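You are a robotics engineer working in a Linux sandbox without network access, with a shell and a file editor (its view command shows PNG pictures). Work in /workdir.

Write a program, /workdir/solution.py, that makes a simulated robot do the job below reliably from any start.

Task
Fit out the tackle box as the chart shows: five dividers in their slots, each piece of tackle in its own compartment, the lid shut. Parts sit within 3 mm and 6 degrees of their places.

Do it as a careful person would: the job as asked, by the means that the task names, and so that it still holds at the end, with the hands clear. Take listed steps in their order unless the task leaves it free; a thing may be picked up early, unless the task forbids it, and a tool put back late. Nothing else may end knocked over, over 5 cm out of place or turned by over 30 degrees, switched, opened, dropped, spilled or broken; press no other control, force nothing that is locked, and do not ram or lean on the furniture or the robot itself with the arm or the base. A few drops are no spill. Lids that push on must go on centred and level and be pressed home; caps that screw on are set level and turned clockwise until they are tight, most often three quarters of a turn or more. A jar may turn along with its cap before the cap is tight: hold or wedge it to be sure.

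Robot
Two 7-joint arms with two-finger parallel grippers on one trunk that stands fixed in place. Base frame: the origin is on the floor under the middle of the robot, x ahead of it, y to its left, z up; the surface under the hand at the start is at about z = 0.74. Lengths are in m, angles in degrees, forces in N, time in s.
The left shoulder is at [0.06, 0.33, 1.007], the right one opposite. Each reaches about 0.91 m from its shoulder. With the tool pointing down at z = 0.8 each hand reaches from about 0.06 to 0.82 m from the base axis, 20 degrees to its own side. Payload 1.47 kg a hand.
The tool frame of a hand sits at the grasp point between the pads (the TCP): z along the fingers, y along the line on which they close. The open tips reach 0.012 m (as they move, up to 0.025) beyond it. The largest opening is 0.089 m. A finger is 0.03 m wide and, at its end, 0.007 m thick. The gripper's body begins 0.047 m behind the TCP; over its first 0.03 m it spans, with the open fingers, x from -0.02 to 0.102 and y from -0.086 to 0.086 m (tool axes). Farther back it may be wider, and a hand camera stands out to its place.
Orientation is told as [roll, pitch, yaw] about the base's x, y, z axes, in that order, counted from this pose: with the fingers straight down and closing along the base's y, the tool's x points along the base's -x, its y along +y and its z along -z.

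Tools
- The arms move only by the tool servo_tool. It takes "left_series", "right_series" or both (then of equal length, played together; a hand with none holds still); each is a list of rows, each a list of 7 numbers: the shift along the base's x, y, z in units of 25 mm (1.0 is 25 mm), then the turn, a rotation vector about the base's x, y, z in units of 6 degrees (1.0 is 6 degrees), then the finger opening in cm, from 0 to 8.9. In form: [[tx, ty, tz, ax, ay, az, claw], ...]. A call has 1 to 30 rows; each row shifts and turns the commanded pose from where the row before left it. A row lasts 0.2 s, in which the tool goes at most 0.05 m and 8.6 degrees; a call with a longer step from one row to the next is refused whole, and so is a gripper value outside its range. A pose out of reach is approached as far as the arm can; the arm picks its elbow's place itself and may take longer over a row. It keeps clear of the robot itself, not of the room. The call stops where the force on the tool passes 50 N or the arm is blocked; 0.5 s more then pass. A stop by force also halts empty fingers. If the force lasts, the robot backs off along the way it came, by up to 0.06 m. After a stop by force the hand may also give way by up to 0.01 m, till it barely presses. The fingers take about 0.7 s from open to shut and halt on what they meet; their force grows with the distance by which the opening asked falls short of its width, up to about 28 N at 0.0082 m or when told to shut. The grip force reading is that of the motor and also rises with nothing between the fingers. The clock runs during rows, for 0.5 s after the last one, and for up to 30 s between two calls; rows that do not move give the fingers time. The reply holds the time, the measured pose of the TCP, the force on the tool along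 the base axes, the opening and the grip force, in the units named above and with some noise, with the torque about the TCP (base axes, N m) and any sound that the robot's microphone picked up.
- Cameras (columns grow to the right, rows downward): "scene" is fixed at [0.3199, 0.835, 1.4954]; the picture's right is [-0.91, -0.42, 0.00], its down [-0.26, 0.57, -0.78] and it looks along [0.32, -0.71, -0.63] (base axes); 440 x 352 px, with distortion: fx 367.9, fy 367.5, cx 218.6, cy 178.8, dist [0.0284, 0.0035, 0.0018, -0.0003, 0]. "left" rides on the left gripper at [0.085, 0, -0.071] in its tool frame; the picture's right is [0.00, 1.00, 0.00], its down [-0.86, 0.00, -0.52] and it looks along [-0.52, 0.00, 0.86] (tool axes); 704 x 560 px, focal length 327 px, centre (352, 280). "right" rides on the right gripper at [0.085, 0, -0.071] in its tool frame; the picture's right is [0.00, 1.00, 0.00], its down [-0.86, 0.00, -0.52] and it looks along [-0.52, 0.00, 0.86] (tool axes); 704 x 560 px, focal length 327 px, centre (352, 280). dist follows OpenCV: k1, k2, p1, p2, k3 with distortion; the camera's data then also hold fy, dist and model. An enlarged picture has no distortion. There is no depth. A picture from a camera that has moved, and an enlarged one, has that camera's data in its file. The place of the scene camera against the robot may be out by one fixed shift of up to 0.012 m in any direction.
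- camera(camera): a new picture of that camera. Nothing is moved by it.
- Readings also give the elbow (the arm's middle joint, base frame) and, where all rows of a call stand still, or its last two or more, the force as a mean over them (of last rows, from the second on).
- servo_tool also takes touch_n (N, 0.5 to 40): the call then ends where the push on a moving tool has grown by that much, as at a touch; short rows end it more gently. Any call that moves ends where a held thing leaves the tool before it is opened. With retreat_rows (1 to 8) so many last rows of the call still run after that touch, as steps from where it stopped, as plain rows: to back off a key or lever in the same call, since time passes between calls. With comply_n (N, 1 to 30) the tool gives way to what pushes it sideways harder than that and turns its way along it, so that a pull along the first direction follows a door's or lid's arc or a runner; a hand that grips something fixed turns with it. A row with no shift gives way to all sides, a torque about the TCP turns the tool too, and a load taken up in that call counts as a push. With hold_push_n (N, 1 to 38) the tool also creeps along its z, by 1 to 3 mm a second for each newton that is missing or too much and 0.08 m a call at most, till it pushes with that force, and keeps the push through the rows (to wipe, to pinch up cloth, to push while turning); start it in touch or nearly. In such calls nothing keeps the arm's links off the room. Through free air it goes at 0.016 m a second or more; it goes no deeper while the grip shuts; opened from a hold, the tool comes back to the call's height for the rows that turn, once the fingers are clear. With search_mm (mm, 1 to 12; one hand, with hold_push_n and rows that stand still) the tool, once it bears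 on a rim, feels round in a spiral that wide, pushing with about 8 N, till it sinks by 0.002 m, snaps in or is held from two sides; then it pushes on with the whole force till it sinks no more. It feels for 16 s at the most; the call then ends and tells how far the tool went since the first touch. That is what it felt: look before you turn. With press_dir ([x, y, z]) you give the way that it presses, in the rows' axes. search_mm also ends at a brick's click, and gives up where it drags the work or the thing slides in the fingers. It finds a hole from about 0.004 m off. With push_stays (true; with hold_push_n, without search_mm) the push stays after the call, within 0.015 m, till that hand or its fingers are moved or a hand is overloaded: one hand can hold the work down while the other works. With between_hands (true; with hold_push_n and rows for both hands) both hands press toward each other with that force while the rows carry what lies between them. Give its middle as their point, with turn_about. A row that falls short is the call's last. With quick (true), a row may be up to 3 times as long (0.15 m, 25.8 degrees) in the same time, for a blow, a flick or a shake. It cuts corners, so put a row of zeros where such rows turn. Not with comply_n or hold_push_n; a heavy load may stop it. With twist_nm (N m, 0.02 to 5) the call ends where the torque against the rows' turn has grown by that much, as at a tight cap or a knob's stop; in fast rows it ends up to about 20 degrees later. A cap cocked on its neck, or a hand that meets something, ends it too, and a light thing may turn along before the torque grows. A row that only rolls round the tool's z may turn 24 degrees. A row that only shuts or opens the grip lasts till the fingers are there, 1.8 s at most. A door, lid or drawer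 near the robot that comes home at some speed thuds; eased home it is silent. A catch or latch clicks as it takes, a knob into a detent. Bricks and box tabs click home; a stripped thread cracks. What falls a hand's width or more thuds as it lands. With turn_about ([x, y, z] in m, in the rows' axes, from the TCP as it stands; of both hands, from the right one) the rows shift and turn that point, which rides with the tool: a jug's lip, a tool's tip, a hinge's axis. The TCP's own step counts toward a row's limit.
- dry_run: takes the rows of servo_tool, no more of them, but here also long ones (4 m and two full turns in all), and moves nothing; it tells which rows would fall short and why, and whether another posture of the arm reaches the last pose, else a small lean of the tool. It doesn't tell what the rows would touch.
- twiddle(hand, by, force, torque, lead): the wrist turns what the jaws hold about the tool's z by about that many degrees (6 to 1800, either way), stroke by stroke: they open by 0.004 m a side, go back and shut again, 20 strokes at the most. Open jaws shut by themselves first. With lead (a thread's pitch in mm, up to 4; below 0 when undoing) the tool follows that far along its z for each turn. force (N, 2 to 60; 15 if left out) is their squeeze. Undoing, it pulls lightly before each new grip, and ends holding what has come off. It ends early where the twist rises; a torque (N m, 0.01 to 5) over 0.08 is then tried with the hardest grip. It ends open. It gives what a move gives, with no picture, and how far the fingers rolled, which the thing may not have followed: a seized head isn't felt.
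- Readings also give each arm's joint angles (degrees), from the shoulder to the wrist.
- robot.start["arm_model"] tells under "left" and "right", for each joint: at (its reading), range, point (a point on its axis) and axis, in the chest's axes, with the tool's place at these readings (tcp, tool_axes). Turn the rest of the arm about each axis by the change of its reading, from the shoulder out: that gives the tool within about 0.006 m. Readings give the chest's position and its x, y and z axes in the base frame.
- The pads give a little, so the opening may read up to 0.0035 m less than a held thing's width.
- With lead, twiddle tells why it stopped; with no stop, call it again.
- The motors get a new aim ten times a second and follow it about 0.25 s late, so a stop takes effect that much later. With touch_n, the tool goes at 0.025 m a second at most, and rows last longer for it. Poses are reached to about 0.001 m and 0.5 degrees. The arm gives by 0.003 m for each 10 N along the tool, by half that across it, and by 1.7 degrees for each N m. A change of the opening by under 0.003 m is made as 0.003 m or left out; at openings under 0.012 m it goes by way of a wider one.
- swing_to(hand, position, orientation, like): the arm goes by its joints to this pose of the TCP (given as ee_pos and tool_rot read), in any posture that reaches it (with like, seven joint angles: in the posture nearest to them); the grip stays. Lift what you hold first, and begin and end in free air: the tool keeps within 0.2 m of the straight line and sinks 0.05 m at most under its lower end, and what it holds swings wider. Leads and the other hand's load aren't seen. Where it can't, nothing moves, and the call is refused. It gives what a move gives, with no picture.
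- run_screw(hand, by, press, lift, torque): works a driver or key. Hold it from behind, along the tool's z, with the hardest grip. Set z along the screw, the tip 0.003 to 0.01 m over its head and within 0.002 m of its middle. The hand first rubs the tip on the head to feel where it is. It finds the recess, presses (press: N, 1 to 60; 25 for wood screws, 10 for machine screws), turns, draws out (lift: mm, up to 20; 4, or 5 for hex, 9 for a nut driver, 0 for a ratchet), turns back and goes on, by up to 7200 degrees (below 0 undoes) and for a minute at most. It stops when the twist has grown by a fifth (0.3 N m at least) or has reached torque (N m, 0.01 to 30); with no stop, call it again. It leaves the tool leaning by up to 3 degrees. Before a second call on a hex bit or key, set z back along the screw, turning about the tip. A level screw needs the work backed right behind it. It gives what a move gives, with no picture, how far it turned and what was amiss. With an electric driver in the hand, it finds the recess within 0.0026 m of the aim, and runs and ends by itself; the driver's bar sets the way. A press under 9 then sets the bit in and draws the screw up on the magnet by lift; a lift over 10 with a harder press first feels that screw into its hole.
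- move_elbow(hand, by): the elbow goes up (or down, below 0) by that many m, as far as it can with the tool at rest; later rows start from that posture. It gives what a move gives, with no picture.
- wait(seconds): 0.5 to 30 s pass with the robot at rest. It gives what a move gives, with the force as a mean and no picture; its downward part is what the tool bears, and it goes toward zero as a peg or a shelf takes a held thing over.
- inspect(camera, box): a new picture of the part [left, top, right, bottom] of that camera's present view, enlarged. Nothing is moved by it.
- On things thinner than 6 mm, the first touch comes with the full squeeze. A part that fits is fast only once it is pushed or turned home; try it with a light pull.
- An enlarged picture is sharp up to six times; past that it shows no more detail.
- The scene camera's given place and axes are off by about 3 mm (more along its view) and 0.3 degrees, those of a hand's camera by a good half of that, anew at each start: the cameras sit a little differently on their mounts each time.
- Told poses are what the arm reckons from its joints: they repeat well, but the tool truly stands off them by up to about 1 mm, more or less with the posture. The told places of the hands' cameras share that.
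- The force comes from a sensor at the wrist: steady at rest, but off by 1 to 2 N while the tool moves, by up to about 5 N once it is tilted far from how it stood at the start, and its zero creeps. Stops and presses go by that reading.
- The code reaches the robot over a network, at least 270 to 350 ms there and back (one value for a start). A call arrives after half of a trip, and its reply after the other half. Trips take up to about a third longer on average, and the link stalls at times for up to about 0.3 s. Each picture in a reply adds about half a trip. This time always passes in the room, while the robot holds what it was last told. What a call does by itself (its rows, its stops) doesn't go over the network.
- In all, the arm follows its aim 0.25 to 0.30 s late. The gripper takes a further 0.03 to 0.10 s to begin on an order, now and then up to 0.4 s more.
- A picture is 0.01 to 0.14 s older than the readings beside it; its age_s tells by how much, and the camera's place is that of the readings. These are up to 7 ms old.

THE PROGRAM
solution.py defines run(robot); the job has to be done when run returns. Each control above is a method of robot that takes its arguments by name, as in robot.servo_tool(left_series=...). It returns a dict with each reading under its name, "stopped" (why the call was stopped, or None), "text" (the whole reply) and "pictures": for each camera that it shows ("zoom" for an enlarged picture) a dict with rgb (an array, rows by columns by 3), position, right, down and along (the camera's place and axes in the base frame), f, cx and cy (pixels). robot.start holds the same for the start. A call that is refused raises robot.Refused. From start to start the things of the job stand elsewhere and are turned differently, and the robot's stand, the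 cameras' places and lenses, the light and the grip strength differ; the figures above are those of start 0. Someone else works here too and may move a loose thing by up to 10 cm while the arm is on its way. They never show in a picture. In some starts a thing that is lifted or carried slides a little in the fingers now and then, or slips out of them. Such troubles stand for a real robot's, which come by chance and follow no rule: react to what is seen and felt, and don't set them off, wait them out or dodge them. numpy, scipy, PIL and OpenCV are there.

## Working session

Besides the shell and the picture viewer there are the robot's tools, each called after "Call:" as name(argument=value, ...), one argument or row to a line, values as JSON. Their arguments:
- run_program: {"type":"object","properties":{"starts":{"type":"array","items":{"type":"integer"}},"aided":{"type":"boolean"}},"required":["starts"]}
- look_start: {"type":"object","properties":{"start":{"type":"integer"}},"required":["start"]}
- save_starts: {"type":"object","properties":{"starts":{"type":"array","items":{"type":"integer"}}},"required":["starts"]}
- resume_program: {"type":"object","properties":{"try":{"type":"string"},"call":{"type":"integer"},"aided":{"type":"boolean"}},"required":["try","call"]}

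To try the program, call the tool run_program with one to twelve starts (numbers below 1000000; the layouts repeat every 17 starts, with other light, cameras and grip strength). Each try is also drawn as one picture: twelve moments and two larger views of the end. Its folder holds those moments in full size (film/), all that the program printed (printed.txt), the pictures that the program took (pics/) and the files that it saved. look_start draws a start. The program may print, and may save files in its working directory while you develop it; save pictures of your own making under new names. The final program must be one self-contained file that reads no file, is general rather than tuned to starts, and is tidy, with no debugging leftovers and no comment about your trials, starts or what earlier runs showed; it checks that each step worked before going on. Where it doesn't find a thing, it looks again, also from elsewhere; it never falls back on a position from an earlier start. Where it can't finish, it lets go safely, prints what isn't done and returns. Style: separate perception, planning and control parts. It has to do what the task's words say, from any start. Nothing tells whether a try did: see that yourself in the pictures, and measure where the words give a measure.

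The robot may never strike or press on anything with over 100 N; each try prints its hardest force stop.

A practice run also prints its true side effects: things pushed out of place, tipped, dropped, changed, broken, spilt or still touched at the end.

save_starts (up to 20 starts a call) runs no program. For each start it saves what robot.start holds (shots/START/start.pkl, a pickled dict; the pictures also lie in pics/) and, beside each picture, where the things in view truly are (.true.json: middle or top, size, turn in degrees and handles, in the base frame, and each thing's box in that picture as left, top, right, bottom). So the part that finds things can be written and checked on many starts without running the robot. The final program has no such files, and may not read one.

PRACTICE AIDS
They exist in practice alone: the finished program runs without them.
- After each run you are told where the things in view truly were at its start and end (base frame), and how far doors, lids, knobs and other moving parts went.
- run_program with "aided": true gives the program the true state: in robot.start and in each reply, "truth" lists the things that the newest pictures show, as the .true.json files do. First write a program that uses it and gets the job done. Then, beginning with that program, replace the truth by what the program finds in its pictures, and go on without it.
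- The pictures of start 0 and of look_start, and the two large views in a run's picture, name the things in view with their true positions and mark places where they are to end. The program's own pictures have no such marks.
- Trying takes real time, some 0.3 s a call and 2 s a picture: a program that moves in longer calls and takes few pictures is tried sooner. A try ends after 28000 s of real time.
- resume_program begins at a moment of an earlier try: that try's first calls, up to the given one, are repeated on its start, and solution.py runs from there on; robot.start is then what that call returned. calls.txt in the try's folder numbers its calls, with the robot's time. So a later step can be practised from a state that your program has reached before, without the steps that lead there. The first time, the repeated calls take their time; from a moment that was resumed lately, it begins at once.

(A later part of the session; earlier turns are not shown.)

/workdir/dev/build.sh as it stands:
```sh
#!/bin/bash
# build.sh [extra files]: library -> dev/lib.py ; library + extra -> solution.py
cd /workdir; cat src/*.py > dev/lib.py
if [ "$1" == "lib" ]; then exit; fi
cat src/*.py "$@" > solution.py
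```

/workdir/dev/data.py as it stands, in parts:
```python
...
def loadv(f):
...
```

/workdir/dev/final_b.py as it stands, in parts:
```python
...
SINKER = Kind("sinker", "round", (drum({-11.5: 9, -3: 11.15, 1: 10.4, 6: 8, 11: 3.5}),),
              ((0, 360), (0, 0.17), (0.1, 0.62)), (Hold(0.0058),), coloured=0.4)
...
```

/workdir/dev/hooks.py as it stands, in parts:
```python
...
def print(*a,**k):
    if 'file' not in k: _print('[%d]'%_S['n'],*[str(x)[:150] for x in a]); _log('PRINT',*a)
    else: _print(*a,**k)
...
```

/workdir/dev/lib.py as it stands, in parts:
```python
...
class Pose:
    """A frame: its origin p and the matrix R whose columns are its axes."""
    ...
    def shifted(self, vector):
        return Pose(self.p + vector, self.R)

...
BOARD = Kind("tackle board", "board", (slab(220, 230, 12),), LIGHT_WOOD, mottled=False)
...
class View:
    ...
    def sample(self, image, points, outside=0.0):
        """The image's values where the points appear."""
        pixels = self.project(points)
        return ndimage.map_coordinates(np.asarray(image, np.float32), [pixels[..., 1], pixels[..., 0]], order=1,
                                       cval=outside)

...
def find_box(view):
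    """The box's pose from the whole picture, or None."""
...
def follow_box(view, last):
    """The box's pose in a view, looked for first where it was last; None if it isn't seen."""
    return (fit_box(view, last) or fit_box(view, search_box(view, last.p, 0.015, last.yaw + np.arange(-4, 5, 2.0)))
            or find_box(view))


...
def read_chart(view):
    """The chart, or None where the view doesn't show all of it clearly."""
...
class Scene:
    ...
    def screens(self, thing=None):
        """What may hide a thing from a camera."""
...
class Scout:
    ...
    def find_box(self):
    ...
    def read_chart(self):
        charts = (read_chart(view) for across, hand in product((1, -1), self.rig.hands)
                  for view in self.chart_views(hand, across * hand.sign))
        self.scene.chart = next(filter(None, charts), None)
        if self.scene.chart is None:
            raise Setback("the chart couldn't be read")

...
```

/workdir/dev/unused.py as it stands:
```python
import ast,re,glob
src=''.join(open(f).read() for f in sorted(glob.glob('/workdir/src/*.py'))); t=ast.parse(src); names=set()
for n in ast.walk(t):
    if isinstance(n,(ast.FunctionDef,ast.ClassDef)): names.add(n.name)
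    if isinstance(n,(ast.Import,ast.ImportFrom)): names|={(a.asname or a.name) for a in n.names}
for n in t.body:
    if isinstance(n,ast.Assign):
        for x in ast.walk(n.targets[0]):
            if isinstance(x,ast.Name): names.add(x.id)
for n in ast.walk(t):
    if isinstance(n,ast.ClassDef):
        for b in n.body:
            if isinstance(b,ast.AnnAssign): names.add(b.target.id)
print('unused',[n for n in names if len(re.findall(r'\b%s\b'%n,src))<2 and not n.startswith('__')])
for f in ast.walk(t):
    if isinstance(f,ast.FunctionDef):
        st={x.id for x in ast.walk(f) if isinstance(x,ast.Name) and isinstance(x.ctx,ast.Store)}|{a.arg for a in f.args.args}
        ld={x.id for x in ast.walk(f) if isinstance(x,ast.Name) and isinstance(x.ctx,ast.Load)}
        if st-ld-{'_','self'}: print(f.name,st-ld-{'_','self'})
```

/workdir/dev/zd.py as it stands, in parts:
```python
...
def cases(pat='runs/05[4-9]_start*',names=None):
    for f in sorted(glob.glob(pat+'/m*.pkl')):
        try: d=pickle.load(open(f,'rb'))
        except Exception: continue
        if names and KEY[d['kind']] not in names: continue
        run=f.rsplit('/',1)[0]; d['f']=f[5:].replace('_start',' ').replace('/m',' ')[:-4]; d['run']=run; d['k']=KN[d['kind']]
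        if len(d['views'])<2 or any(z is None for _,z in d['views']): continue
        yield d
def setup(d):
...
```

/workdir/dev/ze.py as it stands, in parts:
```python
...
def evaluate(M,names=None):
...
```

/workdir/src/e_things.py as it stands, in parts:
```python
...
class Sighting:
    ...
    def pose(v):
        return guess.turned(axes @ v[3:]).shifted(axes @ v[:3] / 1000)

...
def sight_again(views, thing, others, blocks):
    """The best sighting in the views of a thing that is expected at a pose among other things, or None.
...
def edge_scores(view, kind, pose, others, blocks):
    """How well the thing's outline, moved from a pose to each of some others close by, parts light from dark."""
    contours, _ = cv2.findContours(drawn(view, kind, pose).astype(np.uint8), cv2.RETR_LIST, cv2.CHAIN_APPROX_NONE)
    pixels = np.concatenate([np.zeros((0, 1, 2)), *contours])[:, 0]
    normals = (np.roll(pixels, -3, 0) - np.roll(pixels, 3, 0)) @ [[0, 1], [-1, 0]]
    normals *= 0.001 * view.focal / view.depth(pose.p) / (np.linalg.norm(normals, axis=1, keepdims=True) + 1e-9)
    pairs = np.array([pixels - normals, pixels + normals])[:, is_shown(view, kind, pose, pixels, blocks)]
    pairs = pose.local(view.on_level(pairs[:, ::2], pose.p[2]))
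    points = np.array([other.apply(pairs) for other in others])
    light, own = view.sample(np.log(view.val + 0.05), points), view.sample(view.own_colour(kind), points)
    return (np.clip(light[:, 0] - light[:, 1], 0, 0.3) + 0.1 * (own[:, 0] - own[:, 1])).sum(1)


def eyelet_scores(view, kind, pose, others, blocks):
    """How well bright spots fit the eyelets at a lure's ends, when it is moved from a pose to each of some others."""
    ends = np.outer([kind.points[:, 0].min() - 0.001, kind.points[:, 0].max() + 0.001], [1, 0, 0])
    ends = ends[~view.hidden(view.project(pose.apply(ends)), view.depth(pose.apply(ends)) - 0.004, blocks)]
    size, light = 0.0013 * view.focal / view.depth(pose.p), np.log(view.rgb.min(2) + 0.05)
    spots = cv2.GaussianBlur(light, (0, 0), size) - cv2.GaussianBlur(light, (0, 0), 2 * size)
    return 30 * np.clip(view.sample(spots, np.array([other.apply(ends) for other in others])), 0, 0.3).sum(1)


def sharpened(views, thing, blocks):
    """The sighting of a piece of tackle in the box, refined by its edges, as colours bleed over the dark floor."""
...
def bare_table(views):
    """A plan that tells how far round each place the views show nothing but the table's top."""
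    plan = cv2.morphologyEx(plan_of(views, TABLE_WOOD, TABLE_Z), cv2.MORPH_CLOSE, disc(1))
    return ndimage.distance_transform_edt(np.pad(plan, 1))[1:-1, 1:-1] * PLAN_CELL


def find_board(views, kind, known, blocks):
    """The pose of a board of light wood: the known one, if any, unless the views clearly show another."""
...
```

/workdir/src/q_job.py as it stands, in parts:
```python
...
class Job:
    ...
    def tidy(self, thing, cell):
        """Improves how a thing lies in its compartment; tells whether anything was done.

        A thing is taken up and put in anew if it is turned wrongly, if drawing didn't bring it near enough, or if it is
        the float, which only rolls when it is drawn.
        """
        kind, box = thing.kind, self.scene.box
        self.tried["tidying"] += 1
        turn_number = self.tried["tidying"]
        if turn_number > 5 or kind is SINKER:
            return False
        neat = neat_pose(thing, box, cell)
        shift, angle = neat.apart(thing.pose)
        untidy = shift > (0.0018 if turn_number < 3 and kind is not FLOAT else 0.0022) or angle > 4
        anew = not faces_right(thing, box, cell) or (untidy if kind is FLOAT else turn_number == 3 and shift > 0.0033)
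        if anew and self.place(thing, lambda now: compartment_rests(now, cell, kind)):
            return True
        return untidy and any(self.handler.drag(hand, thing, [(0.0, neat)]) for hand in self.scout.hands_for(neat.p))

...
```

Call:
run_program(
  starts=[436,437,438,439,440,441,442,443,444,445],
  aided=true,
)

```text
start 436: the program ran to its end; ended at 1051 s after 580 calls; force stops 0; side effects: none; picture: runs/057_start436/film.png
truly, at the start (base frame, m): tackle box middle [0.638, -0.003, 0.758], turned -93.0 degrees; yellow divider middle [0.605, 0.333, 0.767], turned -91.0 degrees; yellow divider middle [0.604, 0.293, 0.767], turned -91.0 degrees; yellow divider middle [0.604, 0.253, 0.767], turned -91.0 degrees; yellow divider middle [0.603, 0.213, 0.767], turned -91.0 degrees; yellow divider middle [0.602, 0.173, 0.767], turned -91.0 degrees; green minnow lure middle [0.463, -0.209, 0.748], turned 131.0 degrees; pink pencil lure middle [0.614, -0.234, 0.76], turned -96.0 degrees; orange crank lure middle [0.591, -0.351, 0.76], turned -96.0 degrees; red popper lure middle [0.763, -0.297, 0.748], turned -96.0 degrees; bell sinker middle [0.644, -0.358, 0.763], turned -96.0 degrees; purple bead tub middle [0.448, -0.291, 0.751], turned -151.0 degrees; white float middle [0.486, -0.133, 0.748], turned 177.0 degrees; blue leader spool middle [0.736, -0.415, 0.758], turned 115.0 degrees; divider board middle [0.604, 0.253, 0.75], turned -91.0 degrees; tackle board middle [0.633, -0.286, 0.75], turned -96.0 degrees
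truly, at the end (base frame, m): tackle box middle [0.635, -0.005, 0.758], turned -93.0 degrees; yellow divider middle [0.587, 0.074, 0.759], turned -93.0 degrees; yellow divider middle [0.638, 0.033, 0.759], turned -93.0 degrees; yellow divider middle [0.69, -0.008, 0.759], turned -94.0 degrees; yellow divider middle [0.58, -0.039, 0.759], turned -93.0 degrees; yellow divider middle [0.63, -0.08, 0.759], turned -94.0 degrees; green minnow lure middle [0.694, 0.049, 0.752], turned -95.0 degrees; pink pencil lure middle [0.685, -0.067, 0.752], turned -93.0 degrees; orange crank lure middle [0.64, 0.071, 0.752], turned -94.0 degrees; red popper lure middle [0.634, -0.022, 0.752], turned -94.0 degrees; bell sinker middle [0.63, -0.099, 0.755], turned -103.0 degrees; purple bead tub middle [0.587, 0.092, 0.755], turned 43.0 degrees; white float middle [0.583, 0.017, 0.752], turned -92.0 degrees; blue leader spool middle [0.576, -0.078, 0.752], turned -42.0 degrees; divider board middle [0.603, 0.251, 0.75], turned -91.0 degrees; tackle board middle [0.633, -0.286, 0.75], turned -96.0 degrees
truly, parts that move: tackle box lid turns from 0 (shut) to 125 (open) degrees: 125 at the start, -0 to 125 on the way, -0 at the end
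[98] Setback: the divider can't be put down as it sits in the fingers.
[103] set down divider 499,0,755
[253] drag pencil True 1 683,-71,836 y-4 l0 7s
[304] drag crank True 1 639,81,837 y87 l0 9s
[320] drag crank True 1 637,73,837 y-94 l0 5s
[405] drag bead tub True 1 585,93,842 y-0 l0 6s
[501] drag popper True 6 763,-282,828 y84 l1 4s
[541] drag popper True 1 635,-8,836 y86 l0 6s
rss 452
END min 2,-0,1 y-2 t0 | pen -1,-2,1 y0 t0 | cra 1,0,1 y-1 t0 | pop -0,2,1 y-1 t0 | sin -0,1,0 t0 | bea 1,-1,1 t0 | flo 1,0,0 y1 t54 | lea -1,0,1 t0 lid []
[580] The tackle box is fitted out and shut.
calls 580 t 1050.4 real 620

start 437: the program ran to its end; ended at 1200 s after 585 calls; force stops 0; side effects: none; picture: runs/057_start437/film.png
truly, at the start (base frame, m): tackle box middle [0.57, 0.017, 0.758], turned -93.0 degrees; yellow divider middle [0.566, 0.338, 0.767], turned -92.0 degrees; yellow divider middle [0.564, 0.298, 0.767], turned -92.0 degrees; yellow divider middle [0.563, 0.258, 0.767], turned -92.0 degrees; yellow divider middle [0.561, 0.218, 0.767], turned -92.0 degrees; yellow divider middle [0.56, 0.178, 0.767], turned -92.0 degrees; green minnow lure middle [0.723, -0.165, 0.748], turned -32.0 degrees; pink pencil lure middle [0.54, -0.235, 0.76], turned -90.0 degrees; orange crank lure middle [0.53, -0.354, 0.76], turned -90.0 degrees; red popper lure middle [0.709, -0.313, 0.748], turned 81.0 degrees; bell sinker middle [0.583, -0.355, 0.763], turned -90.0 degrees; purple bead tub middle [0.411, -0.241, 0.751], turned 105.0 degrees; white float middle [0.434, -0.383, 0.751], turned -175.0 degrees; blue leader spool middle [0.624, -0.426, 0.748], turned 40.0 degrees; tackle box lid middle [0.705, 0.01, 0.847], turned to 125.0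 degrees (shut 0.0, open 125.0); divider board middle [0.563, 0.258, 0.75], turned -92.0 degrees
truly, at the end (base frame, m): tackle box middle [0.566, 0.021, 0.758], turned -94.0 degrees; yellow divider middle [0.518, 0.1, 0.759], turned -94.0 degrees; yellow divider middle [0.569, 0.059, 0.759], turned -94.0 degrees; yellow divider middle [0.62, 0.017, 0.759], turned 87.0 degrees; yellow divider middle [0.51, -0.013, 0.759], turned -94.0 degrees; yellow divider middle [0.562, -0.055, 0.759], turned -94.0 degrees; green minnow lure middle [0.623, 0.075, 0.752], turned -94.0 degrees; pink pencil lure middle [0.618, -0.04, 0.752], turned -95.0 degrees; orange crank lure middle [0.572, 0.097, 0.752], turned -98.0 degrees; red popper lure middle [0.565, 0.002, 0.752], turned -93.0 degrees; purple bead tub middle [0.518, 0.118, 0.755], turned 69.0 degrees; white float middle [0.515, 0.044, 0.752], turned -93.0 degrees; blue leader spool middle [0.506, -0.052, 0.752], turned -53.0 degrees; tackle board middle [0.565, -0.285, 0.75], turned -90.0 degrees; divider board middle [0.563, 0.264, 0.75], turned -91.0 degrees
truly, parts that move: tackle box lid turns from 0 (shut) to 125 (open) degrees: 125 at the start, -0 to 125 on the way, -0 at the end
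[193] Setback: the pencil has moved.
[356] Setback: the float has moved.
[371] Setback: the fingers missed the float.
[399] Setback: the fingers missed the float.
[495] set down bead tub 430,30,753
[515] set down bead tub 431,30,756
rss 427
END min -1,1,1 y0 t0 | pen 2,0,1 y-1 t0 | cra 1,0,1 y-4 t0 | pop 0,-0,1 y1 t0 | bea -1,-2,1 t0 | flo 2,1,0 y1 t19 | lea -1,-1,1 t0 lid [-0.0]
[585] The tackle box is fitted out and shut.
calls 585 t 1199.9 real 720

start 438: the program ran to its end; ended at 996 s after 539 calls; force stops 0; side effects: none; picture: runs/057_start438/film.png
truly, at the start (base frame, m): tackle box middle [0.635, 0.07, 0.758], turned -99.0 degrees; yellow divider middle [0.624, 0.396, 0.767], turned -89.0 degrees; yellow divider middle [0.624, 0.356, 0.767], turned -89.0 degrees; yellow divider middle [0.625, 0.316, 0.767], turned -89.0 degrees; yellow divider middle [0.625, 0.276, 0.767], turned -89.0 degrees; yellow divider middle [0.625, 0.236, 0.767], turned -89.0 degrees; green minnow lure middle [0.473, -0.232, 0.748], turned -120.0 degrees; pink pencil lure middle [0.588, -0.162, 0.76], turned -89.0 degrees; orange crank lure middle [0.579, -0.281, 0.76], turned -89.0 degrees; red popper lure middle [0.456, -0.044, 0.748], turned 119.0 degrees; bell sinker middle [0.632, -0.281, 0.763], turned -89.0 degrees; purple bead tub middle [0.702, -0.224, 0.763], turned -108.0 degrees; white float middle [0.709, -0.352, 0.748], turned -145.0 degrees; blue leader spool middle [0.518, -0.333, 0.758], turned 172.0 degrees; tackle board middle [0.614, -0.212, 0.75], turned -89.0 degrees
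truly, at the end (base frame, m): tackle box middle [0.632, 0.067, 0.758], turned -97.0 degrees; yellow divider middle [0.588, 0.149, 0.759], turned -96.0 degrees; yellow divider middle [0.637, 0.104, 0.759], turned -97.0 degrees; yellow divider middle [0.686, 0.06, 0.759], turned 83.0 degrees; yellow divider middle [0.574, 0.036, 0.759], turned -97.0 degrees; yellow divider middle [0.623, -0.008, 0.759], turned -97.0 degrees; green minnow lure middle [0.693, 0.117, 0.752], turned -96.0 degrees; pink pencil lure middle [0.678, 0.004, 0.752], turned -98.0 degrees; orange crank lure middle [0.643, 0.142, 0.752], turned -97.0 degrees; red popper lure middle [0.629, 0.048, 0.752], turned -96.0 degrees; bell sinker middle [0.62, -0.029, 0.755], turned 56.0 degrees; purple bead tub middle [0.59, 0.166, 0.755], turned 73.0 degrees; white float middle [0.581, 0.093, 0.752], turned -97.0 degrees; blue leader spool middle [0.57, -0.001, 0.752], turned -106.0 degrees; divider board middle [0.625, 0.31, 0.75], turned -89.0 degrees; tackle board middle [0.614, -0.212, 0.75], turned -89.0 degrees
truly, parts that move: tackle box lid turns from 0 (shut) to 125 (open) degrees: 125 at the start, -0 to 125 on the way, -0 at the end
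[226] drag pencil True 1 677,-0,839 y-7 l0 5s
[293] drag crank True 1 639,144,837 y-97 l0 6s
[344] drag popper True 1 631,63,835 y83 l0 5s
[424] drag bead tub True 1 588,166,843 y-180 l0 5s
rss 432
END min 0,-0,1 y1 t0 | pen -1,0,1 y-1 t0 | cra 2,-0,1 y0 t0 | pop -1,-0,1 y1 t0 | sin -0,-2,0 t0 | bea 0,-2,1 t0 | flo 0,1,0 y0 t19 | lea 1,1,1 t0 lid []
[539] The tackle box is fitted out and shut.
calls 539 t 995.8 real 580

start 439: the program ran to its end; ended at 934 s after 473 calls; force stops 0; side effects: none; picture: runs/057_start439/film.png
truly, at the start (base frame, m): tackle box middle [0.541, 0.023, 0.758], turned -83.0 degrees; yellow divider middle [0.538, 0.349, 0.767], turned -96.0 degrees; yellow divider middle [0.534, 0.309, 0.767], turned -96.0 degrees; yellow divider middle [0.53, 0.269, 0.767], turned -96.0 degrees; yellow divider middle [0.526, 0.229, 0.767], turned -96.0 degrees; yellow divider middle [0.522, 0.19, 0.767], turned -96.0 degrees; green minnow lure middle [0.621, -0.241, 0.76], turned 101.0 degrees; pink pencil lure middle [0.49, -0.235, 0.76], turned -90.0 degrees; orange crank lure middle [0.48, -0.354, 0.76], turned -90.0 degrees; red popper lure middle [0.372, -0.103, 0.748], turned 8.0 degrees; bell sinker middle [0.533, -0.355, 0.763], turned -90.0 degrees; purple bead tub middle [0.656, -0.33, 0.751], turned 122.0 degrees; white float middle [0.471, -0.47, 0.748], turned 83.0 degrees; blue leader spool middle [0.691, -0.153, 0.748], turned -3.0 degrees; divider board middle [0.53, 0.269, 0.75], turned -96.0 degrees; tackle box lid middle [0.675, 0.038, 0.847], turned to 125.0 degrees (shut 0.0, open 125.0)
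truly, at the end (base frame, m): tackle box middle [0.535, 0.018, 0.758], turned -83.0 degrees; yellow divider middle [0.472, 0.086, 0.759], turned -83.0 degrees; yellow divider middle [0.531, 0.055, 0.759], turned -82.0 degrees; yellow divider middle [0.589, 0.025, 0.759], turned 97.0 degrees; yellow divider middle [0.486, -0.027, 0.759], turned -83.0 degrees; yellow divider middle [0.545, -0.057, 0.759], turned -82.0 degrees; green minnow lure middle [0.582, 0.081, 0.752], turned -85.0 degrees; pink pencil lure middle [0.596, -0.031, 0.752], turned -82.0 degrees; orange crank lure middle [0.525, 0.095, 0.752], turned -78.0 degrees; red popper lure middle [0.537, 0.001, 0.752], turned -84.0 degrees; bell sinker middle [0.547, -0.077, 0.755], turned 178.0 degrees; purple bead tub middle [0.469, 0.106, 0.755], turned 125.0 degrees; white float middle [0.479, 0.03, 0.752], turned -83.0 degrees; blue leader spool middle [0.492, -0.064, 0.752], turned 93.0 degrees; tackle board middle [0.515, -0.285, 0.75], turned -90.0 degrees; divider board middle [0.53, 0.267, 0.75], turned -96.0 degrees
truly, parts that move: tackle box lid turns from 0 (shut) to 125 (open) degrees: 125 at the start, -0 to 125 on the way, -0 at the end
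[220] drag pencil True 1 596,-36,836 y7 l0 5s
[236] drag pencil True 1 596,-36,836 y-83 l0 5s
rss 422
END min 0,-0,1 y-2 t0 | pen 1,1,1 y1 t0 | cra -1,2,1 y5 t0 | pop -0,2,1 y-1 t0 | sin 0,-1,0 t0 | bea -1,0,1 t0 | flo -0,-0,0 y0 t19 | lea 1,-0,1 t0 lid []
[473] The tackle box is fitted out and shut.
calls 473 t 934.2 real 548

start 440: the program ran to its end; ended at 1158 s after 620 calls; force stops 0; side effects: none; picture: runs/057_start440/film.png
truly, at the start (base frame, m): tackle box middle [0.631, -0.041, 0.758], turned -110.0 degrees; yellow divider middle [0.615, 0.3, 0.767], turned -90.0 degrees; yellow divider middle [0.615, 0.26, 0.767], turned -90.0 degrees; yellow divider middle [0.615, 0.22, 0.767], turned -90.0 degrees; yellow divider middle [0.615, 0.18, 0.767], turned -90.0 degrees; yellow divider middle [0.615, 0.14, 0.767], turned -90.0 degrees; green minnow lure middle [0.479, -0.428, 0.748], turned -90.0 degrees; pink pencil lure middle [0.59, -0.285, 0.76], turned -90.0 degrees; orange crank lure middle [0.58, -0.404, 0.76], turned -90.0 degrees; red popper lure middle [0.746, -0.366, 0.748], turned 95.0 degrees; bell sinker middle [0.633, -0.405, 0.763], turned -90.0 degrees; purple bead tub middle [0.464, -0.145, 0.751], turned -125.0 degrees; white float middle [0.776, -0.233, 0.748], turned -29.0 degrees; blue leader spool middle [0.53, -0.335, 0.76], turned -128.0 degrees; divider board middle [0.615, 0.22, 0.75], turned -90.0 degrees; tackle board middle [0.615, -0.335, 0.75], turned -90.0 degrees
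truly, at the end (base frame, m): tackle box middle [0.629, -0.042, 0.758], turned -110.0 degrees; yellow divider middle [0.605, 0.047, 0.759], turned -110.0 degrees; yellow divider middle [0.642, -0.007, 0.759], turned -110.0 degrees; yellow divider middle [0.68, -0.061, 0.759], turned 70.0 degrees; yellow divider middle [0.565, -0.059, 0.759], turned -110.0 degrees; yellow divider middle [0.603, -0.113, 0.759], turned -110.0 degrees; green minnow lure middle [0.698, -0.006, 0.752], turned -111.0 degrees; pink pencil lure middle [0.661, -0.114, 0.752], turned -110.0 degrees; orange crank lure middle [0.655, 0.028, 0.752], turned -110.0 degrees; red popper lure middle [0.623, -0.06, 0.752], turned -110.0 degrees; purple bead tub middle [0.612, 0.066, 0.755], turned 169.0 degrees; white float middle [0.586, -0.006, 0.752], turned -109.0 degrees; blue leader spool middle [0.551, -0.094, 0.752], turned 17.0 degrees; tackle board middle [0.615, -0.335, 0.75], turned -90.0 degrees; divider board middle [0.615, 0.221, 0.75], turned -90.0 degrees
truly, parts that move: tackle box lid turns from 0 (shut) to 125 (open) degrees: 125 at the start, -0 to 125 on the way, -0 at the end
[189] drag minnow True 1 705,6,837 y-20 l15 5s
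[239] drag pencil True 1 659,-117,836 y-20 l1 8s
[262] Setback: the fingers missed the crank.
[313] drag crank True 1 657,33,836 y70 l0 5s
[330] drag crank True 1 657,34,837 y-110 l0 6s
[346] drag crank True 1 657,33,837 y115 l0 5s
[437] drag bead tub True 1 613,65,846 y0 l30 5s
[473] Setback: the leader spool slipped out.
[511] drag popper True 7 747,-382,832 y-120 l0 7s
[554] Setback: the float slipped out.
rss 435
END min -1,0,1 y-1 t0 | pen 1,1,1 y0 t0 | cra 0,-1,1 y0 t0 | pop 1,-0,1 y0 t0 | bea 1,1,1 t0 | flo 1,0,0 y1 t54 | lea -2,1,1 t0 lid [-0.0]
[620] The tackle box is fitted out and shut.
calls 620 t 1158.4 real 705

start 441: the program ran to its end; ended at 843 s after 466 calls; force stops 0; side effects: none; picture: runs/057_start441/film.png
truly, at the start (base frame, m): tackle box middle [0.593, -0.033, 0.758], turned -89.0 degrees; yellow divider middle [0.534, 0.339, 0.767], turned -80.0 degrees; yellow divider middle [0.54, 0.299, 0.767], turned -80.0 degrees; yellow divider middle [0.547, 0.26, 0.767], turned -80.0 degrees; yellow divider middle [0.554, 0.22, 0.767], turned -80.0 degrees; yellow divider middle [0.561, 0.181, 0.767], turned -80.0 degrees; green minnow lure middle [0.689, -0.442, 0.748], turned 4.0 degrees; pink pencil lure middle [0.54, -0.235, 0.76], turned -90.0 degrees; orange crank lure middle [0.53, -0.354, 0.76], turned -90.0 degrees; red popper lure middle [0.615, -0.212, 0.762], turned -117.0 degrees; bell sinker middle [0.583, -0.355, 0.763], turned -90.0 degrees; purple bead tub middle [0.459, -0.088, 0.751], turned 39.0 degrees; white float middle [0.749, -0.36, 0.748], turned 135.0 degrees; blue leader spool middle [0.459, -0.374, 0.76], turned -92.0 degrees; tackle board middle [0.565, -0.285, 0.75], turned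 -90.0 degrees; divider board middle [0.547, 0.26, 0.75], turned -80.0 degrees
truly, at the end (base frame, m): tackle box middle [0.587, -0.034, 0.758], turned -90.0 degrees; yellow divider middle [0.534, 0.042, 0.759], turned -90.0 degrees; yellow divider middle [0.588, 0.004, 0.759], turned -90.0 degrees; yellow divider middle [0.641, -0.034, 0.759], turned 90.0 degrees; yellow divider middle [0.534, -0.071, 0.759], turned -90.0 degrees; yellow divider middle [0.587, -0.109, 0.759], turned 90.0 degrees; green minnow lure middle [0.64, 0.022, 0.752], turned -89.0 degrees; pink pencil lure middle [0.642, -0.09, 0.752], turned -89.0 degrees; orange crank lure middle [0.587, 0.042, 0.752], turned -86.0 degrees; red popper lure middle [0.587, -0.053, 0.752], turned -90.0 degrees; bell sinker middle [0.588, -0.128, 0.755], turned 81.0 degrees; purple bead tub middle [0.534, 0.062, 0.755], turned 8.0 degrees; white float middle [0.533, -0.015, 0.752], turned -90.0 degrees; blue leader spool middle [0.533, -0.111, 0.752], turned 163.0 degrees; tackle board middle [0.565, -0.285, 0.75], turned -90.0 degrees; divider board middle [0.547, 0.262, 0.75], turned -80.0 degrees
truly, parts that move: tackle box lid turns from 0 (shut) to 125 (open) degrees: 125 at the start, -0 to 125 on the way, -0 at the end
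[219] drag pencil True 1 641,-94,837 y0 l0 6s
[236] drag pencil True 1 643,-95,836 y90 l0 5s
rss 416
END min -1,-1,1 y1 t0 | pen 1,1,1 y1 t0 | cra 0,-0,1 y4 t0 | pop 0,-0,1 y0 t0 | sin 1,1,0 t0 | bea 1,1,1 t0 | flo 0,0,0 y0 t19 | lea 0,-1,1 t0 lid []
[466] The tackle box is fitted out and shut.
calls 466 t 842.6 real 522

start 442: the program ran to its end; ended at 1067 s after 589 calls; force stops 0; side effects: none; picture: runs/057_start442/film.png
truly, at the start (base frame, m): tackle box middle [0.63, 0.005, 0.758], turned -94.0 degrees; yellow divider middle [0.643, 0.327, 0.767], turned -82.0 degrees; yellow divider middle [0.648, 0.287, 0.767], turned -82.0 degrees; yellow divider middle [0.654, 0.248, 0.767], turned -82.0 degrees; yellow divider middle [0.659, 0.208, 0.767], turned -82.0 degrees; yellow divider middle [0.665, 0.169, 0.767], turned -82.0 degrees; green minnow lure middle [0.466, -0.227, 0.749], turned -89.0 degrees; pink pencil lure middle [0.59, -0.235, 0.76], turned -90.0 degrees; orange crank lure middle [0.58, -0.354, 0.76], turned -90.0 degrees; red popper lure middle [0.588, -0.42, 0.748], turned -178.0 degrees; bell sinker middle [0.633, -0.355, 0.763], turned -90.0 degrees; purple bead tub middle [0.515, -0.374, 0.763], turned 89.0 degrees; white float middle [0.76, -0.193, 0.748], turned 115.0 degrees; blue leader spool middle [0.687, -0.174, 0.76], turned 151.0 degrees; tackle board middle [0.615, -0.285, 0.75], turned -90.0 degrees; tackle box lid middle [0.765, -0.005, 0.847], turned to 125.0 degrees (shut 0.0, open 125.0)
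truly, at the end (base frame, m): tackle box middle [0.626, 0.005, 0.758], turned -94.0 degrees; yellow divider middle [0.578, 0.084, 0.759], turned -95.0 degrees; yellow divider middle [0.629, 0.043, 0.759], turned -94.0 degrees; yellow divider middle [0.68, 0.001, 0.759], turned 86.0 degrees; yellow divider middle [0.57, -0.029, 0.759], turned -94.0 degrees; yellow divider middle [0.621, -0.07, 0.759], turned 86.0 degrees; green minnow lure middle [0.686, 0.059, 0.753], turned -96.0 degrees; pink pencil lure middle [0.675, -0.055, 0.752], turned -95.0 degrees; orange crank lure middle [0.633, 0.081, 0.752], turned -95.0 degrees; red popper lure middle [0.625, -0.012, 0.752], turned -94.0 degrees; bell sinker middle [0.619, -0.089, 0.755], turned 166.0 degrees; purple bead tub middle [0.58, 0.103, 0.755], turned -67.0 degrees; white float middle [0.573, 0.027, 0.752], turned -95.0 degrees; blue leader spool middle [0.566, -0.067, 0.752], turned 58.0 degrees; tackle board middle [0.615, -0.285, 0.75], turned -90.0 degrees; divider board middle [0.654, 0.251, 0.75], turned -82.0 degrees
truly, parts that move: tackle box lid turns from 0 (shut) to 125 (open) degrees: 125 at the start, -0 to 125 on the way, -0 at the end
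[98] Setback: the divider can't be put down as it sits in the fingers.
[103] set down divider 490,20,756
[129] Setback: the divider can't be put down as it sits in the fingers.
[133] set down divider 491,19,756
[257] Setback: the fingers missed the pencil.
[306] drag pencil True 1 674,-60,836 y-5 l0 5s
[359] drag crank True 1 631,86,836 y86 l0 6s
[408] drag popper True 1 625,2,836 y85 l0 5s
[424] drag popper True 1 626,3,836 y-95 l0 5s
rss 426
END min 2,1,2 y-2 t134 | pen -1,1,1 y-1 t0 | cra 2,0,1 y-1 t0 | pop 0,2,1 y0 t0 | sin -0,1,0 t0 | bea 1,-0,1 t0 | flo -0,-1,0 y-1 t19 | lea -1,0,1 t0 lid []
[589] The tackle box is fitted out and shut.
calls 589 t 1066.6 real 665

start 443: the program ran to its end; ended at 1005 s after 529 calls; force stops 0; side effects: none; picture: runs/057_start443/film.png
truly, at the start (base frame, m): tackle box middle [0.592, -0.021, 0.758], turned -90.0 degrees; yellow divider middle [0.565, 0.3, 0.767], turned -90.0 degrees; yellow divider middle [0.565, 0.26, 0.767], turned -90.0 degrees; yellow divider middle [0.565, 0.22, 0.767], turned -90.0 degrees; yellow divider middle [0.565, 0.18, 0.767], turned -90.0 degrees; yellow divider middle [0.565, 0.14, 0.767], turned -90.0 degrees; green minnow lure middle [0.432, -0.373, 0.748], turned -76.0 degrees; pink pencil lure middle [0.54, -0.285, 0.76], turned -90.0 degrees; orange crank lure middle [0.53, -0.404, 0.76], turned -90.0 degrees; red popper lure middle [0.522, -0.494, 0.748], turned 38.0 degrees; bell sinker middle [0.583, -0.405, 0.763], turned -90.0 degrees; purple bead tub middle [0.405, -0.122, 0.751], turned -123.0 degrees; white float middle [0.703, -0.292, 0.749], turned -170.0 degrees; blue leader spool middle [0.68, -0.417, 0.758], turned 121.0 degrees; tackle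 board middle [0.565, -0.335, 0.75], turned -90.0 degrees; divider board middle [0.565, 0.22, 0.75], turned -90.0 degrees
truly, at the end (base frame, m): tackle box middle [0.586, -0.023, 0.758], turned -90.0 degrees; yellow divider middle [0.532, 0.052, 0.759], turned -90.0 degrees; yellow divider middle [0.586, 0.014, 0.759], turned -90.0 degrees; yellow divider middle [0.64, -0.023, 0.759], turned 90.0 degrees; yellow divider middle [0.532, -0.061, 0.759], turned -90.0 degrees; yellow divider middle [0.586, -0.099, 0.759], turned -90.0 degrees; green minnow lure middle [0.641, 0.035, 0.752], turned -93.0 degrees; pink pencil lure middle [0.639, -0.08, 0.752], turned -89.0 degrees; orange crank lure middle [0.587, 0.053, 0.752], turned -89.0 degrees; red popper lure middle [0.586, -0.042, 0.752], turned -90.0 degrees; purple bead tub middle [0.532, 0.072, 0.755], turned -171.0 degrees; white float middle [0.532, -0.005, 0.752], turned -91.0 degrees; blue leader spool middle [0.532, -0.098, 0.752], turned 133.0 degrees; tackle board middle [0.565, -0.335, 0.75], turned -90.0 degrees; divider board middle [0.565, 0.21, 0.75], turned -91.0 degrees
truly, parts that move: tackle box lid turns from 0 (shut) to 125 (open) degrees: 125 at the start, -0 to 125 on the way, -0 at the end
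[195] drag pencil True 1 641,-86,837 y0 l0 6s
[212] drag pencil True 1 641,-86,837 y91 l0 4s
[260] drag crank True 1 588,55,836 y-90 l0 5s
[439] drag leader spool True 1 533,-100,838 y-0 l0 6s
[462] set down minnow 450,-31,748
rss 445
END min 1,1,1 y-3 t0 | pen -1,0,1 y1 t0 | cra 1,-0,1 y1 t0 | pop 0,-0,1 y0 t0 | bea 0,0,1 t0 | flo 0,-1,0 y-1 t19 | lea 0,1,1 t0 lid [-0.0]
[529] The tackle box is fitted out and shut.
calls 529 t 1004.9 real 587

start 444: the program ran to its end; ended at 995 s after 524 calls; force stops 0; side effects: none; picture: runs/057_start444/film.png
truly, at the start (base frame, m): tackle box middle [0.518, 0.013, 0.758], turned -85.0 degrees; yellow divider middle [0.523, 0.347, 0.767], turned -101.0 degrees; yellow divider middle [0.515, 0.308, 0.767], turned -101.0 degrees; yellow divider middle [0.508, 0.269, 0.767], turned -101.0 degrees; yellow divider middle [0.5, 0.23, 0.767], turned -101.0 degrees; yellow divider middle [0.492, 0.19, 0.767], turned -101.0 degrees; green minnow lure middle [0.434, -0.44, 0.748], turned 11.0 degrees; pink pencil lure middle [0.49, -0.235, 0.76], turned -90.0 degrees; orange crank lure middle [0.48, -0.354, 0.76], turned -90.0 degrees; red popper lure middle [0.379, -0.087, 0.748], turned -86.0 degrees; bell sinker middle [0.533, -0.355, 0.763], turned -90.0 degrees; purple bead tub middle [0.43, -0.183, 0.763], turned -149.0 degrees; white float middle [0.671, -0.182, 0.748], turned 26.0 degrees; blue leader spool middle [0.598, -0.442, 0.748], turned -54.0 degrees; tackle box lid middle [0.652, 0.025, 0.847], turned to 125.0 degrees (shut 0.0, open 125.0); divider board middle [0.508, 0.269, 0.75], turned -101.0 degrees
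truly, at the end (base frame, m): tackle box middle [0.515, 0.015, 0.758], turned -84.0 degrees; yellow divider middle [0.454, 0.084, 0.759], turned -84.0 degrees; yellow divider middle [0.511, 0.052, 0.759], turned -84.0 degrees; yellow divider middle [0.569, 0.021, 0.759], turned 96.0 degrees; yellow divider middle [0.466, -0.029, 0.759], turned -84.0 degrees; yellow divider middle [0.523, -0.06, 0.759], turned -84.0 degrees; green minnow lure middle [0.562, 0.079, 0.752], turned -84.0 degrees; pink pencil lure middle [0.575, -0.036, 0.752], turned -84.0 degrees; orange crank lure middle [0.507, 0.091, 0.752], turned -84.0 degrees; red popper lure middle [0.516, -0.003, 0.752], turned -83.0 degrees; bell sinker middle [0.525, -0.08, 0.755], turned 171.0 degrees; purple bead tub middle [0.452, 0.105, 0.755], turned 177.0 degrees; white float middle [0.458, 0.028, 0.752], turned -84.0 degrees; blue leader spool middle [0.469, -0.066, 0.752], turned 159.0 degrees; tackle board middle [0.515, -0.285, 0.75], turned -90.0 degrees; divider board middle [0.509, 0.275, 0.75], turned -99.0 degrees
truly, parts that move: tackle box lid turns from 0 (shut) to 125 (open) degrees: 125 at the start, -0 to 125 on the way, -0 at the end
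[192] drag minnow True 1 561,90,837 y6 l0 8s
[246] drag pencil True 1 575,-40,837 y7 l0 5s
[399] drag bead tub True 1 452,103,843 y0 l0 6s
[483] drag leader spool True 1 467,-67,837 y0 l0 6s
rss 432
END min -1,1,1 y0 t0 | pen 0,0,1 y0 t0 | cra -0,0,1 y0 t0 | pop -1,1,1 y1 t0 | sin 0,-1,0 t0 | bea 1,1,1 t0 | flo -1,0,0 y0 t19 | lea -0,0,1 t0 lid []
[524] The tackle box is fitted out and shut.
calls 524 t 995.2 real 582

start 445: the program ran to its end; ended at 938 s after 480 calls; force stops 0; side effects: none; picture: runs/057_start445/film.png
truly, at the start (base frame, m): tackle box middle [0.54, 0.051, 0.758], turned -77.0 degrees; yellow divider middle [0.514, 0.399, 0.767], turned -85.0 degrees; yellow divider middle [0.518, 0.359, 0.767], turned -85.0 degrees; yellow divider middle [0.521, 0.319, 0.767], turned -85.0 degrees; yellow divider middle [0.524, 0.279, 0.767], turned -85.0 degrees; yellow divider middle [0.528, 0.239, 0.767], turned -85.0 degrees; green minnow lure middle [0.646, -0.149, 0.748], turned -78.0 degrees; pink pencil lure middle [0.49, -0.185, 0.76], turned -90.0 degrees; orange crank lure middle [0.48, -0.304, 0.76], turned -90.0 degrees; red popper lure middle [0.414, -0.217, 0.76], turned -168.0 degrees; bell sinker middle [0.533, -0.305, 0.763], turned -90.0 degrees; purple bead tub middle [0.655, -0.228, 0.751], turned 74.0 degrees; white float middle [0.372, -0.096, 0.748], turned 59.0 degrees; blue leader spool middle [0.633, -0.306, 0.757], turned 167.0 degrees; tackle board middle [0.515, -0.235, 0.75], turned -90.0 degrees; tackle box lid middle [0.671, 0.08, 0.847], turned to 125.0 degrees (shut 0.0, open 125.0)
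truly, at the end (base frame, m): tackle box middle [0.536, 0.05, 0.758], turned -78.0 degrees; yellow divider middle [0.468, 0.113, 0.759], turned -78.0 degrees; yellow divider middle [0.528, 0.087, 0.759], turned -78.0 degrees; yellow divider middle [0.589, 0.062, 0.759], turned 102.0 degrees; yellow divider middle [0.491, 0.002, 0.759], turned -78.0 degrees; yellow divider middle [0.552, -0.024, 0.759], turned -78.0 degrees; green minnow lure middle [0.576, 0.117, 0.752], turned -78.0 degrees; pink pencil lure middle [0.601, 0.006, 0.752], turned -77.0 degrees; orange crank lure middle [0.521, 0.124, 0.752], turned -80.0 degrees; red popper lure middle [0.539, 0.032, 0.752], turned -77.0 degrees; bell sinker middle [0.556, -0.042, 0.755], turned 75.0 degrees; purple bead tub middle [0.464, 0.131, 0.755], turned -51.0 degrees; white float middle [0.48, 0.057, 0.752], turned -78.0 degrees; blue leader spool middle [0.498, -0.035, 0.752], turned -179.0 degrees; divider board middle [0.521, 0.32, 0.75], turned -85.0 degrees; tackle board middle [0.515, -0.235, 0.75], turned -90.0 degrees
truly, parts that move: tackle box lid turns from 0 (shut) to 125 (open) degrees: 125 at the start, -0 to 125 on the way, -0 at the end
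[192] drag minnow True 1 574,129,838 y12 l0 6s
[244] drag pencil True 1 602,1,837 y103 l0 7s
rss 421
END min -1,-0,1 y0 t0 | pen 0,1,1 y1 t0 | cra 1,-1,1 y-2 t0 | pop -1,1,1 y1 t0 | sin 0,1,0 t0 | bea 0,-1,1 t0 | flo 1,-0,0 y0 t19 | lea -1,1,1 t0 lid []
[480] The tackle box is fitted out and shut.
calls 480 t 937.7 real 591
```

```bash
cd /workdir; python3 - <<'E'
def sub(f,a,b):
    s=open(f).read(); assert s.count(a)==1,(f,a,s.count(a)); open(f,'w').write(s.replace(a,b))
sub('src/e_things.py','''pairs[:, ::2], pose.p[2]))''','''pairs[:, ::len(pixels) // 150 + 1], pose.p[2]))''')
sub('src/e_things.py','''    return 30 * np.clip(view.sample(spots''','''    return 10 * np.clip(view.sample(spots''')
E
dev/build.sh lib; cat > dev/zi.py <<'E'
from ze import *
import tracemalloc,resource
print('base',resource.getrusage(0).ru_maxrss//1024)
d=next(cases(names=['pencil'])); vs,zs,sc,t,tl=setup(d)
for v,z in zip(vs,zs): v.enlarged=z
tracemalloc.start()
def pk(n,f):
    tracemalloc.reset_peak(); a=tracemalloc.get_traced_memory()[0]; t0=time.time(); f(); print(n,(tracemalloc.get_traced_memory()[1]-a)>>20,'MB %.1fs'%(time.time()-t0))
pk('view',lambda:loadv(d['run']+'/v%03d.pkl'%d['views'][0][0]))
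pk('sharpened',lambda:sharpened(vs,t,sc.screens()))
pk('again',lambda:sight_again(vs,t,[],sc.screens()))
pk('follow_box',lambda:follow_box(vs[0],sc.box))
pk('find_box',lambda:find_box(vs[0]))
pk('follow far',lambda:follow_box(vs[0],sc.box.shifted([.05,.03,0])))
pk('bare',lambda:bare_table(vs))
pk('board',lambda:find_board(vs,BOARD,None,sc.screens()))
for f in sorted(glob.glob(d['run']+'/v0[01]?.pkl')+glob.glob(d['run']+'/v02?.pkl')):
    v=loadv(f)
    if v.camera.R[2,2]>-0.6: pk('chart',lambda:read_chart(v))
tracemalloc.stop()
def z(vs,zs,sc,t):
    for v,e in zip(vs,zs): v.enlarged=e
    return sharpened(vs,t,sc.screens()).pose@Pose(np.array([*t.kind.centre,0]))
evaluate(dict(new=z),[n for n in NAMES if n!='sinker'])
E
python3 dev/zi.py
```

```text
base 92
view 14 MB 0.0s
sharpened 75 MB 0.4s
again 15 MB 0.5s
follow_box 8 MB 0.1s
find_box 16 MB 0.7s
follow far 16 MB 0.7s
bare 23 MB 0.7s
board 23 MB 1.2s
chart 12 MB 0.1s
bead tu new    n13 mean [0.4 0.3 0. ] std [0.39 0.49 0.  ] worst 1.4 054 432 397
crank   new    n15 mean [ 0.4  0.  -0.2] std [0.46 0.55 0.42] worst 1.4 054 429 340
float   new    n15 mean [-0.1  0.2 -0.1] std [0.55 0.52 0.34] worst 1.4 054 425 520
leader  new    n9 mean [ 0.1 -0.2  0. ] std [0.41 0.45 0.  ] worst 0.9 054 435 460
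minnow  new    n18 mean [ 0.4 -0.  -0.1] std [0.63 0.66 0.44] worst 1.8 054 425 270
pencil  new    n23 mean [ 0.2  0.  -0. ] std [0.47 0.56 0.45] worst 1.4 054 432 217
popper  new    n14 mean [ 0.2  0.2 -0.3] std [0.45 0.64 0.57] worst 1.6 054 428 307
```

```bash
cd /workdir; python3 - <<'E'
def sub(f,a,b):
    s=open(f).read(); assert s.count(a)==1,(f,a,s.count(a)); open(f,'w').write(s.replace(a,b))
sub('src/q_job.py','''        kind, box = thing.kind, self.scene.box
        self.tried["tidying"] += 1
        turn_number = self.tried["tidying"]
        if turn_number > 5 or kind is SINKER:''','''        self.tried["tidying"] += 1
        kind, box, count = thing.kind, self.scene.box, self.tried["tidying"]
        if count > 5 or kind is SINKER:''')
s=open('src/q_job.py').read().replace('turn_number','count'); open('src/q_job.py','w').write(s)
E
cat src/*.py > solution.py; cp solution.py dev/final_c.py; diff dev/final_b.py solution.py; awk 'length>120' solution.py; python3 -c "import solution"; python3 dev/unused.py 2>/dev/null | head
```

```text
314c314
<     lies at the centre along its x.
---
>     lies at the centre in its x and y.
327c327
<     centre: float = 0.0
---
>     centre: tuple = (0.0, 0.0)
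360c360
<               ((100, 150), (0.3, 1), (0.12, 1)), lure_holds((-0.021, -0.015, -0.03), 0.007))
---
>               ((100, 150), (0.3, 1), (0.12, 1)), lure_holds((-0.021, -0.015, -0.03), 0.007), centre=(0.0004, 0.0008))
365c365
<               eye=(0.034, 0.003, ((15, 75), (0.08, 0.6), (0.1, 1))), centre=0.0006)
---
>               eye=(0.034, 0.003, ((15, 75), (0.08, 0.6), (0.1, 1))), centre=(0.0009, 0.0))
370c370
<              centre=0.0011)
---
>              centre=(0.0014, 0.0))
376c376,377
<              (Hold(0.0055, -0.002), Hold(0.0055, -0.009, 0, 0.5), Hold(0.0055, 0.004, 1, 4), Hold(0.0035, 0.013, 1, 8)),
---
>              (Hold(0.0055, -0.002), Hold(0.0055, -0.009, 0, 0.5), Hold(0.0055, 0.004, 1, 4), Hold(0.0035, 0.013, 1, 8),
>               Hold(0.003, 0.016, 1, 12), Hold(0.0026, 0.019, 1, 14), Hold(0.0022, 0.022, 1, 16)),
450c451,454
<     """A hand camera's picture with the camera's pose, corrected for its colour cast and the error of its mount."""
---
>     """A hand camera's picture with the camera's pose, corrected for its colour cast and the error of its mount.
> 
>     It may come with an enlarged view of the thing that it was taken of.
>     """
461c465
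<         self.side, self.hands, self._masks = side, list(hands), {}
---
>         self.side, self.hands, self.enlarged, self._masks = side, list(hands), None, {}
958c962
<     pairs = pose.local(view.on_level(pairs[:, ::2], pose.p[2]))
---
>     pairs = pose.local(view.on_level(pairs[:, ::len(pixels) // 150 + 1], pose.p[2]))
970c974
<     return 30 * np.clip(view.sample(spots, np.array([other.apply(ends) for other in others])), 0, 0.3).sum(1)
---
>     return 10 * np.clip(view.sample(spots, np.array([other.apply(ends) for other in others])), 0, 0.3).sum(1)
984c988
<     scores = sum(measure(view, kind, pose, others, blocks) for measure, view in product(measures, views))
---
>     scores = sum(measure(view.enlarged or view, kind, pose, others, blocks) for measure in measures for view in views)
1488c1492
<     pose = thing.pose.shifted((box.apply(cell.middle) - thing.pose.apply([thing.kind.centre, 0, 0])) * [1, 1, 0])
---
>     pose = thing.pose.shifted((box.apply(cell.middle) - thing.pose.apply([*thing.kind.centre, 0])) * [1, 1, 0])
2429a2434,2435
>             if scene.is_over_box(seen.pose.p) and seen.kind not in (DIVIDER, SINKER):
>                 view.enlarged = hand.look(seen.pose.p, min(0.135 / (seen.kind.half.max() + 0.015), 4.0))
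2791c2797,2798
<         A thing that is turned wrongly, or that drawing didn't bring near enough, is taken up and put in anew.
---
>         A thing is taken up and put in anew if it is turned wrongly, if drawing didn't bring it near enough, or if it is
>         the float, which only rolls when it is drawn.
2793d2799
<         kind, box = thing.kind, self.scene.box
2795c2801,2802
<         if self.tried["tidying"] > 3 or kind is SINKER:
---
>         kind, box, count = thing.kind, self.scene.box, self.tried["tidying"]
>         if count > 5 or kind is SINKER:
2799c2806,2807
<         anew = not faces_right(thing, box, cell) or (self.tried["tidying"] == 2 and shift > 0.0033)
---
>         untidy = shift > (0.0018 if count < 3 and kind is not FLOAT else 0.0022) or angle > 4
>         anew = not faces_right(thing, box, cell) or (untidy if kind is FLOAT else count == 3 and shift > 0.0033)
2802d2809
<         untidy = shift > (0.002 if kind in LURES else 0.0024) or angle > 4.5
2831c2838,2840
<             return not self.tidy(thing, cell)
---
>             tidied = self.tidy(thing, cell)
>             thing.views = ()
>             return not tidied
unused ['run']
```

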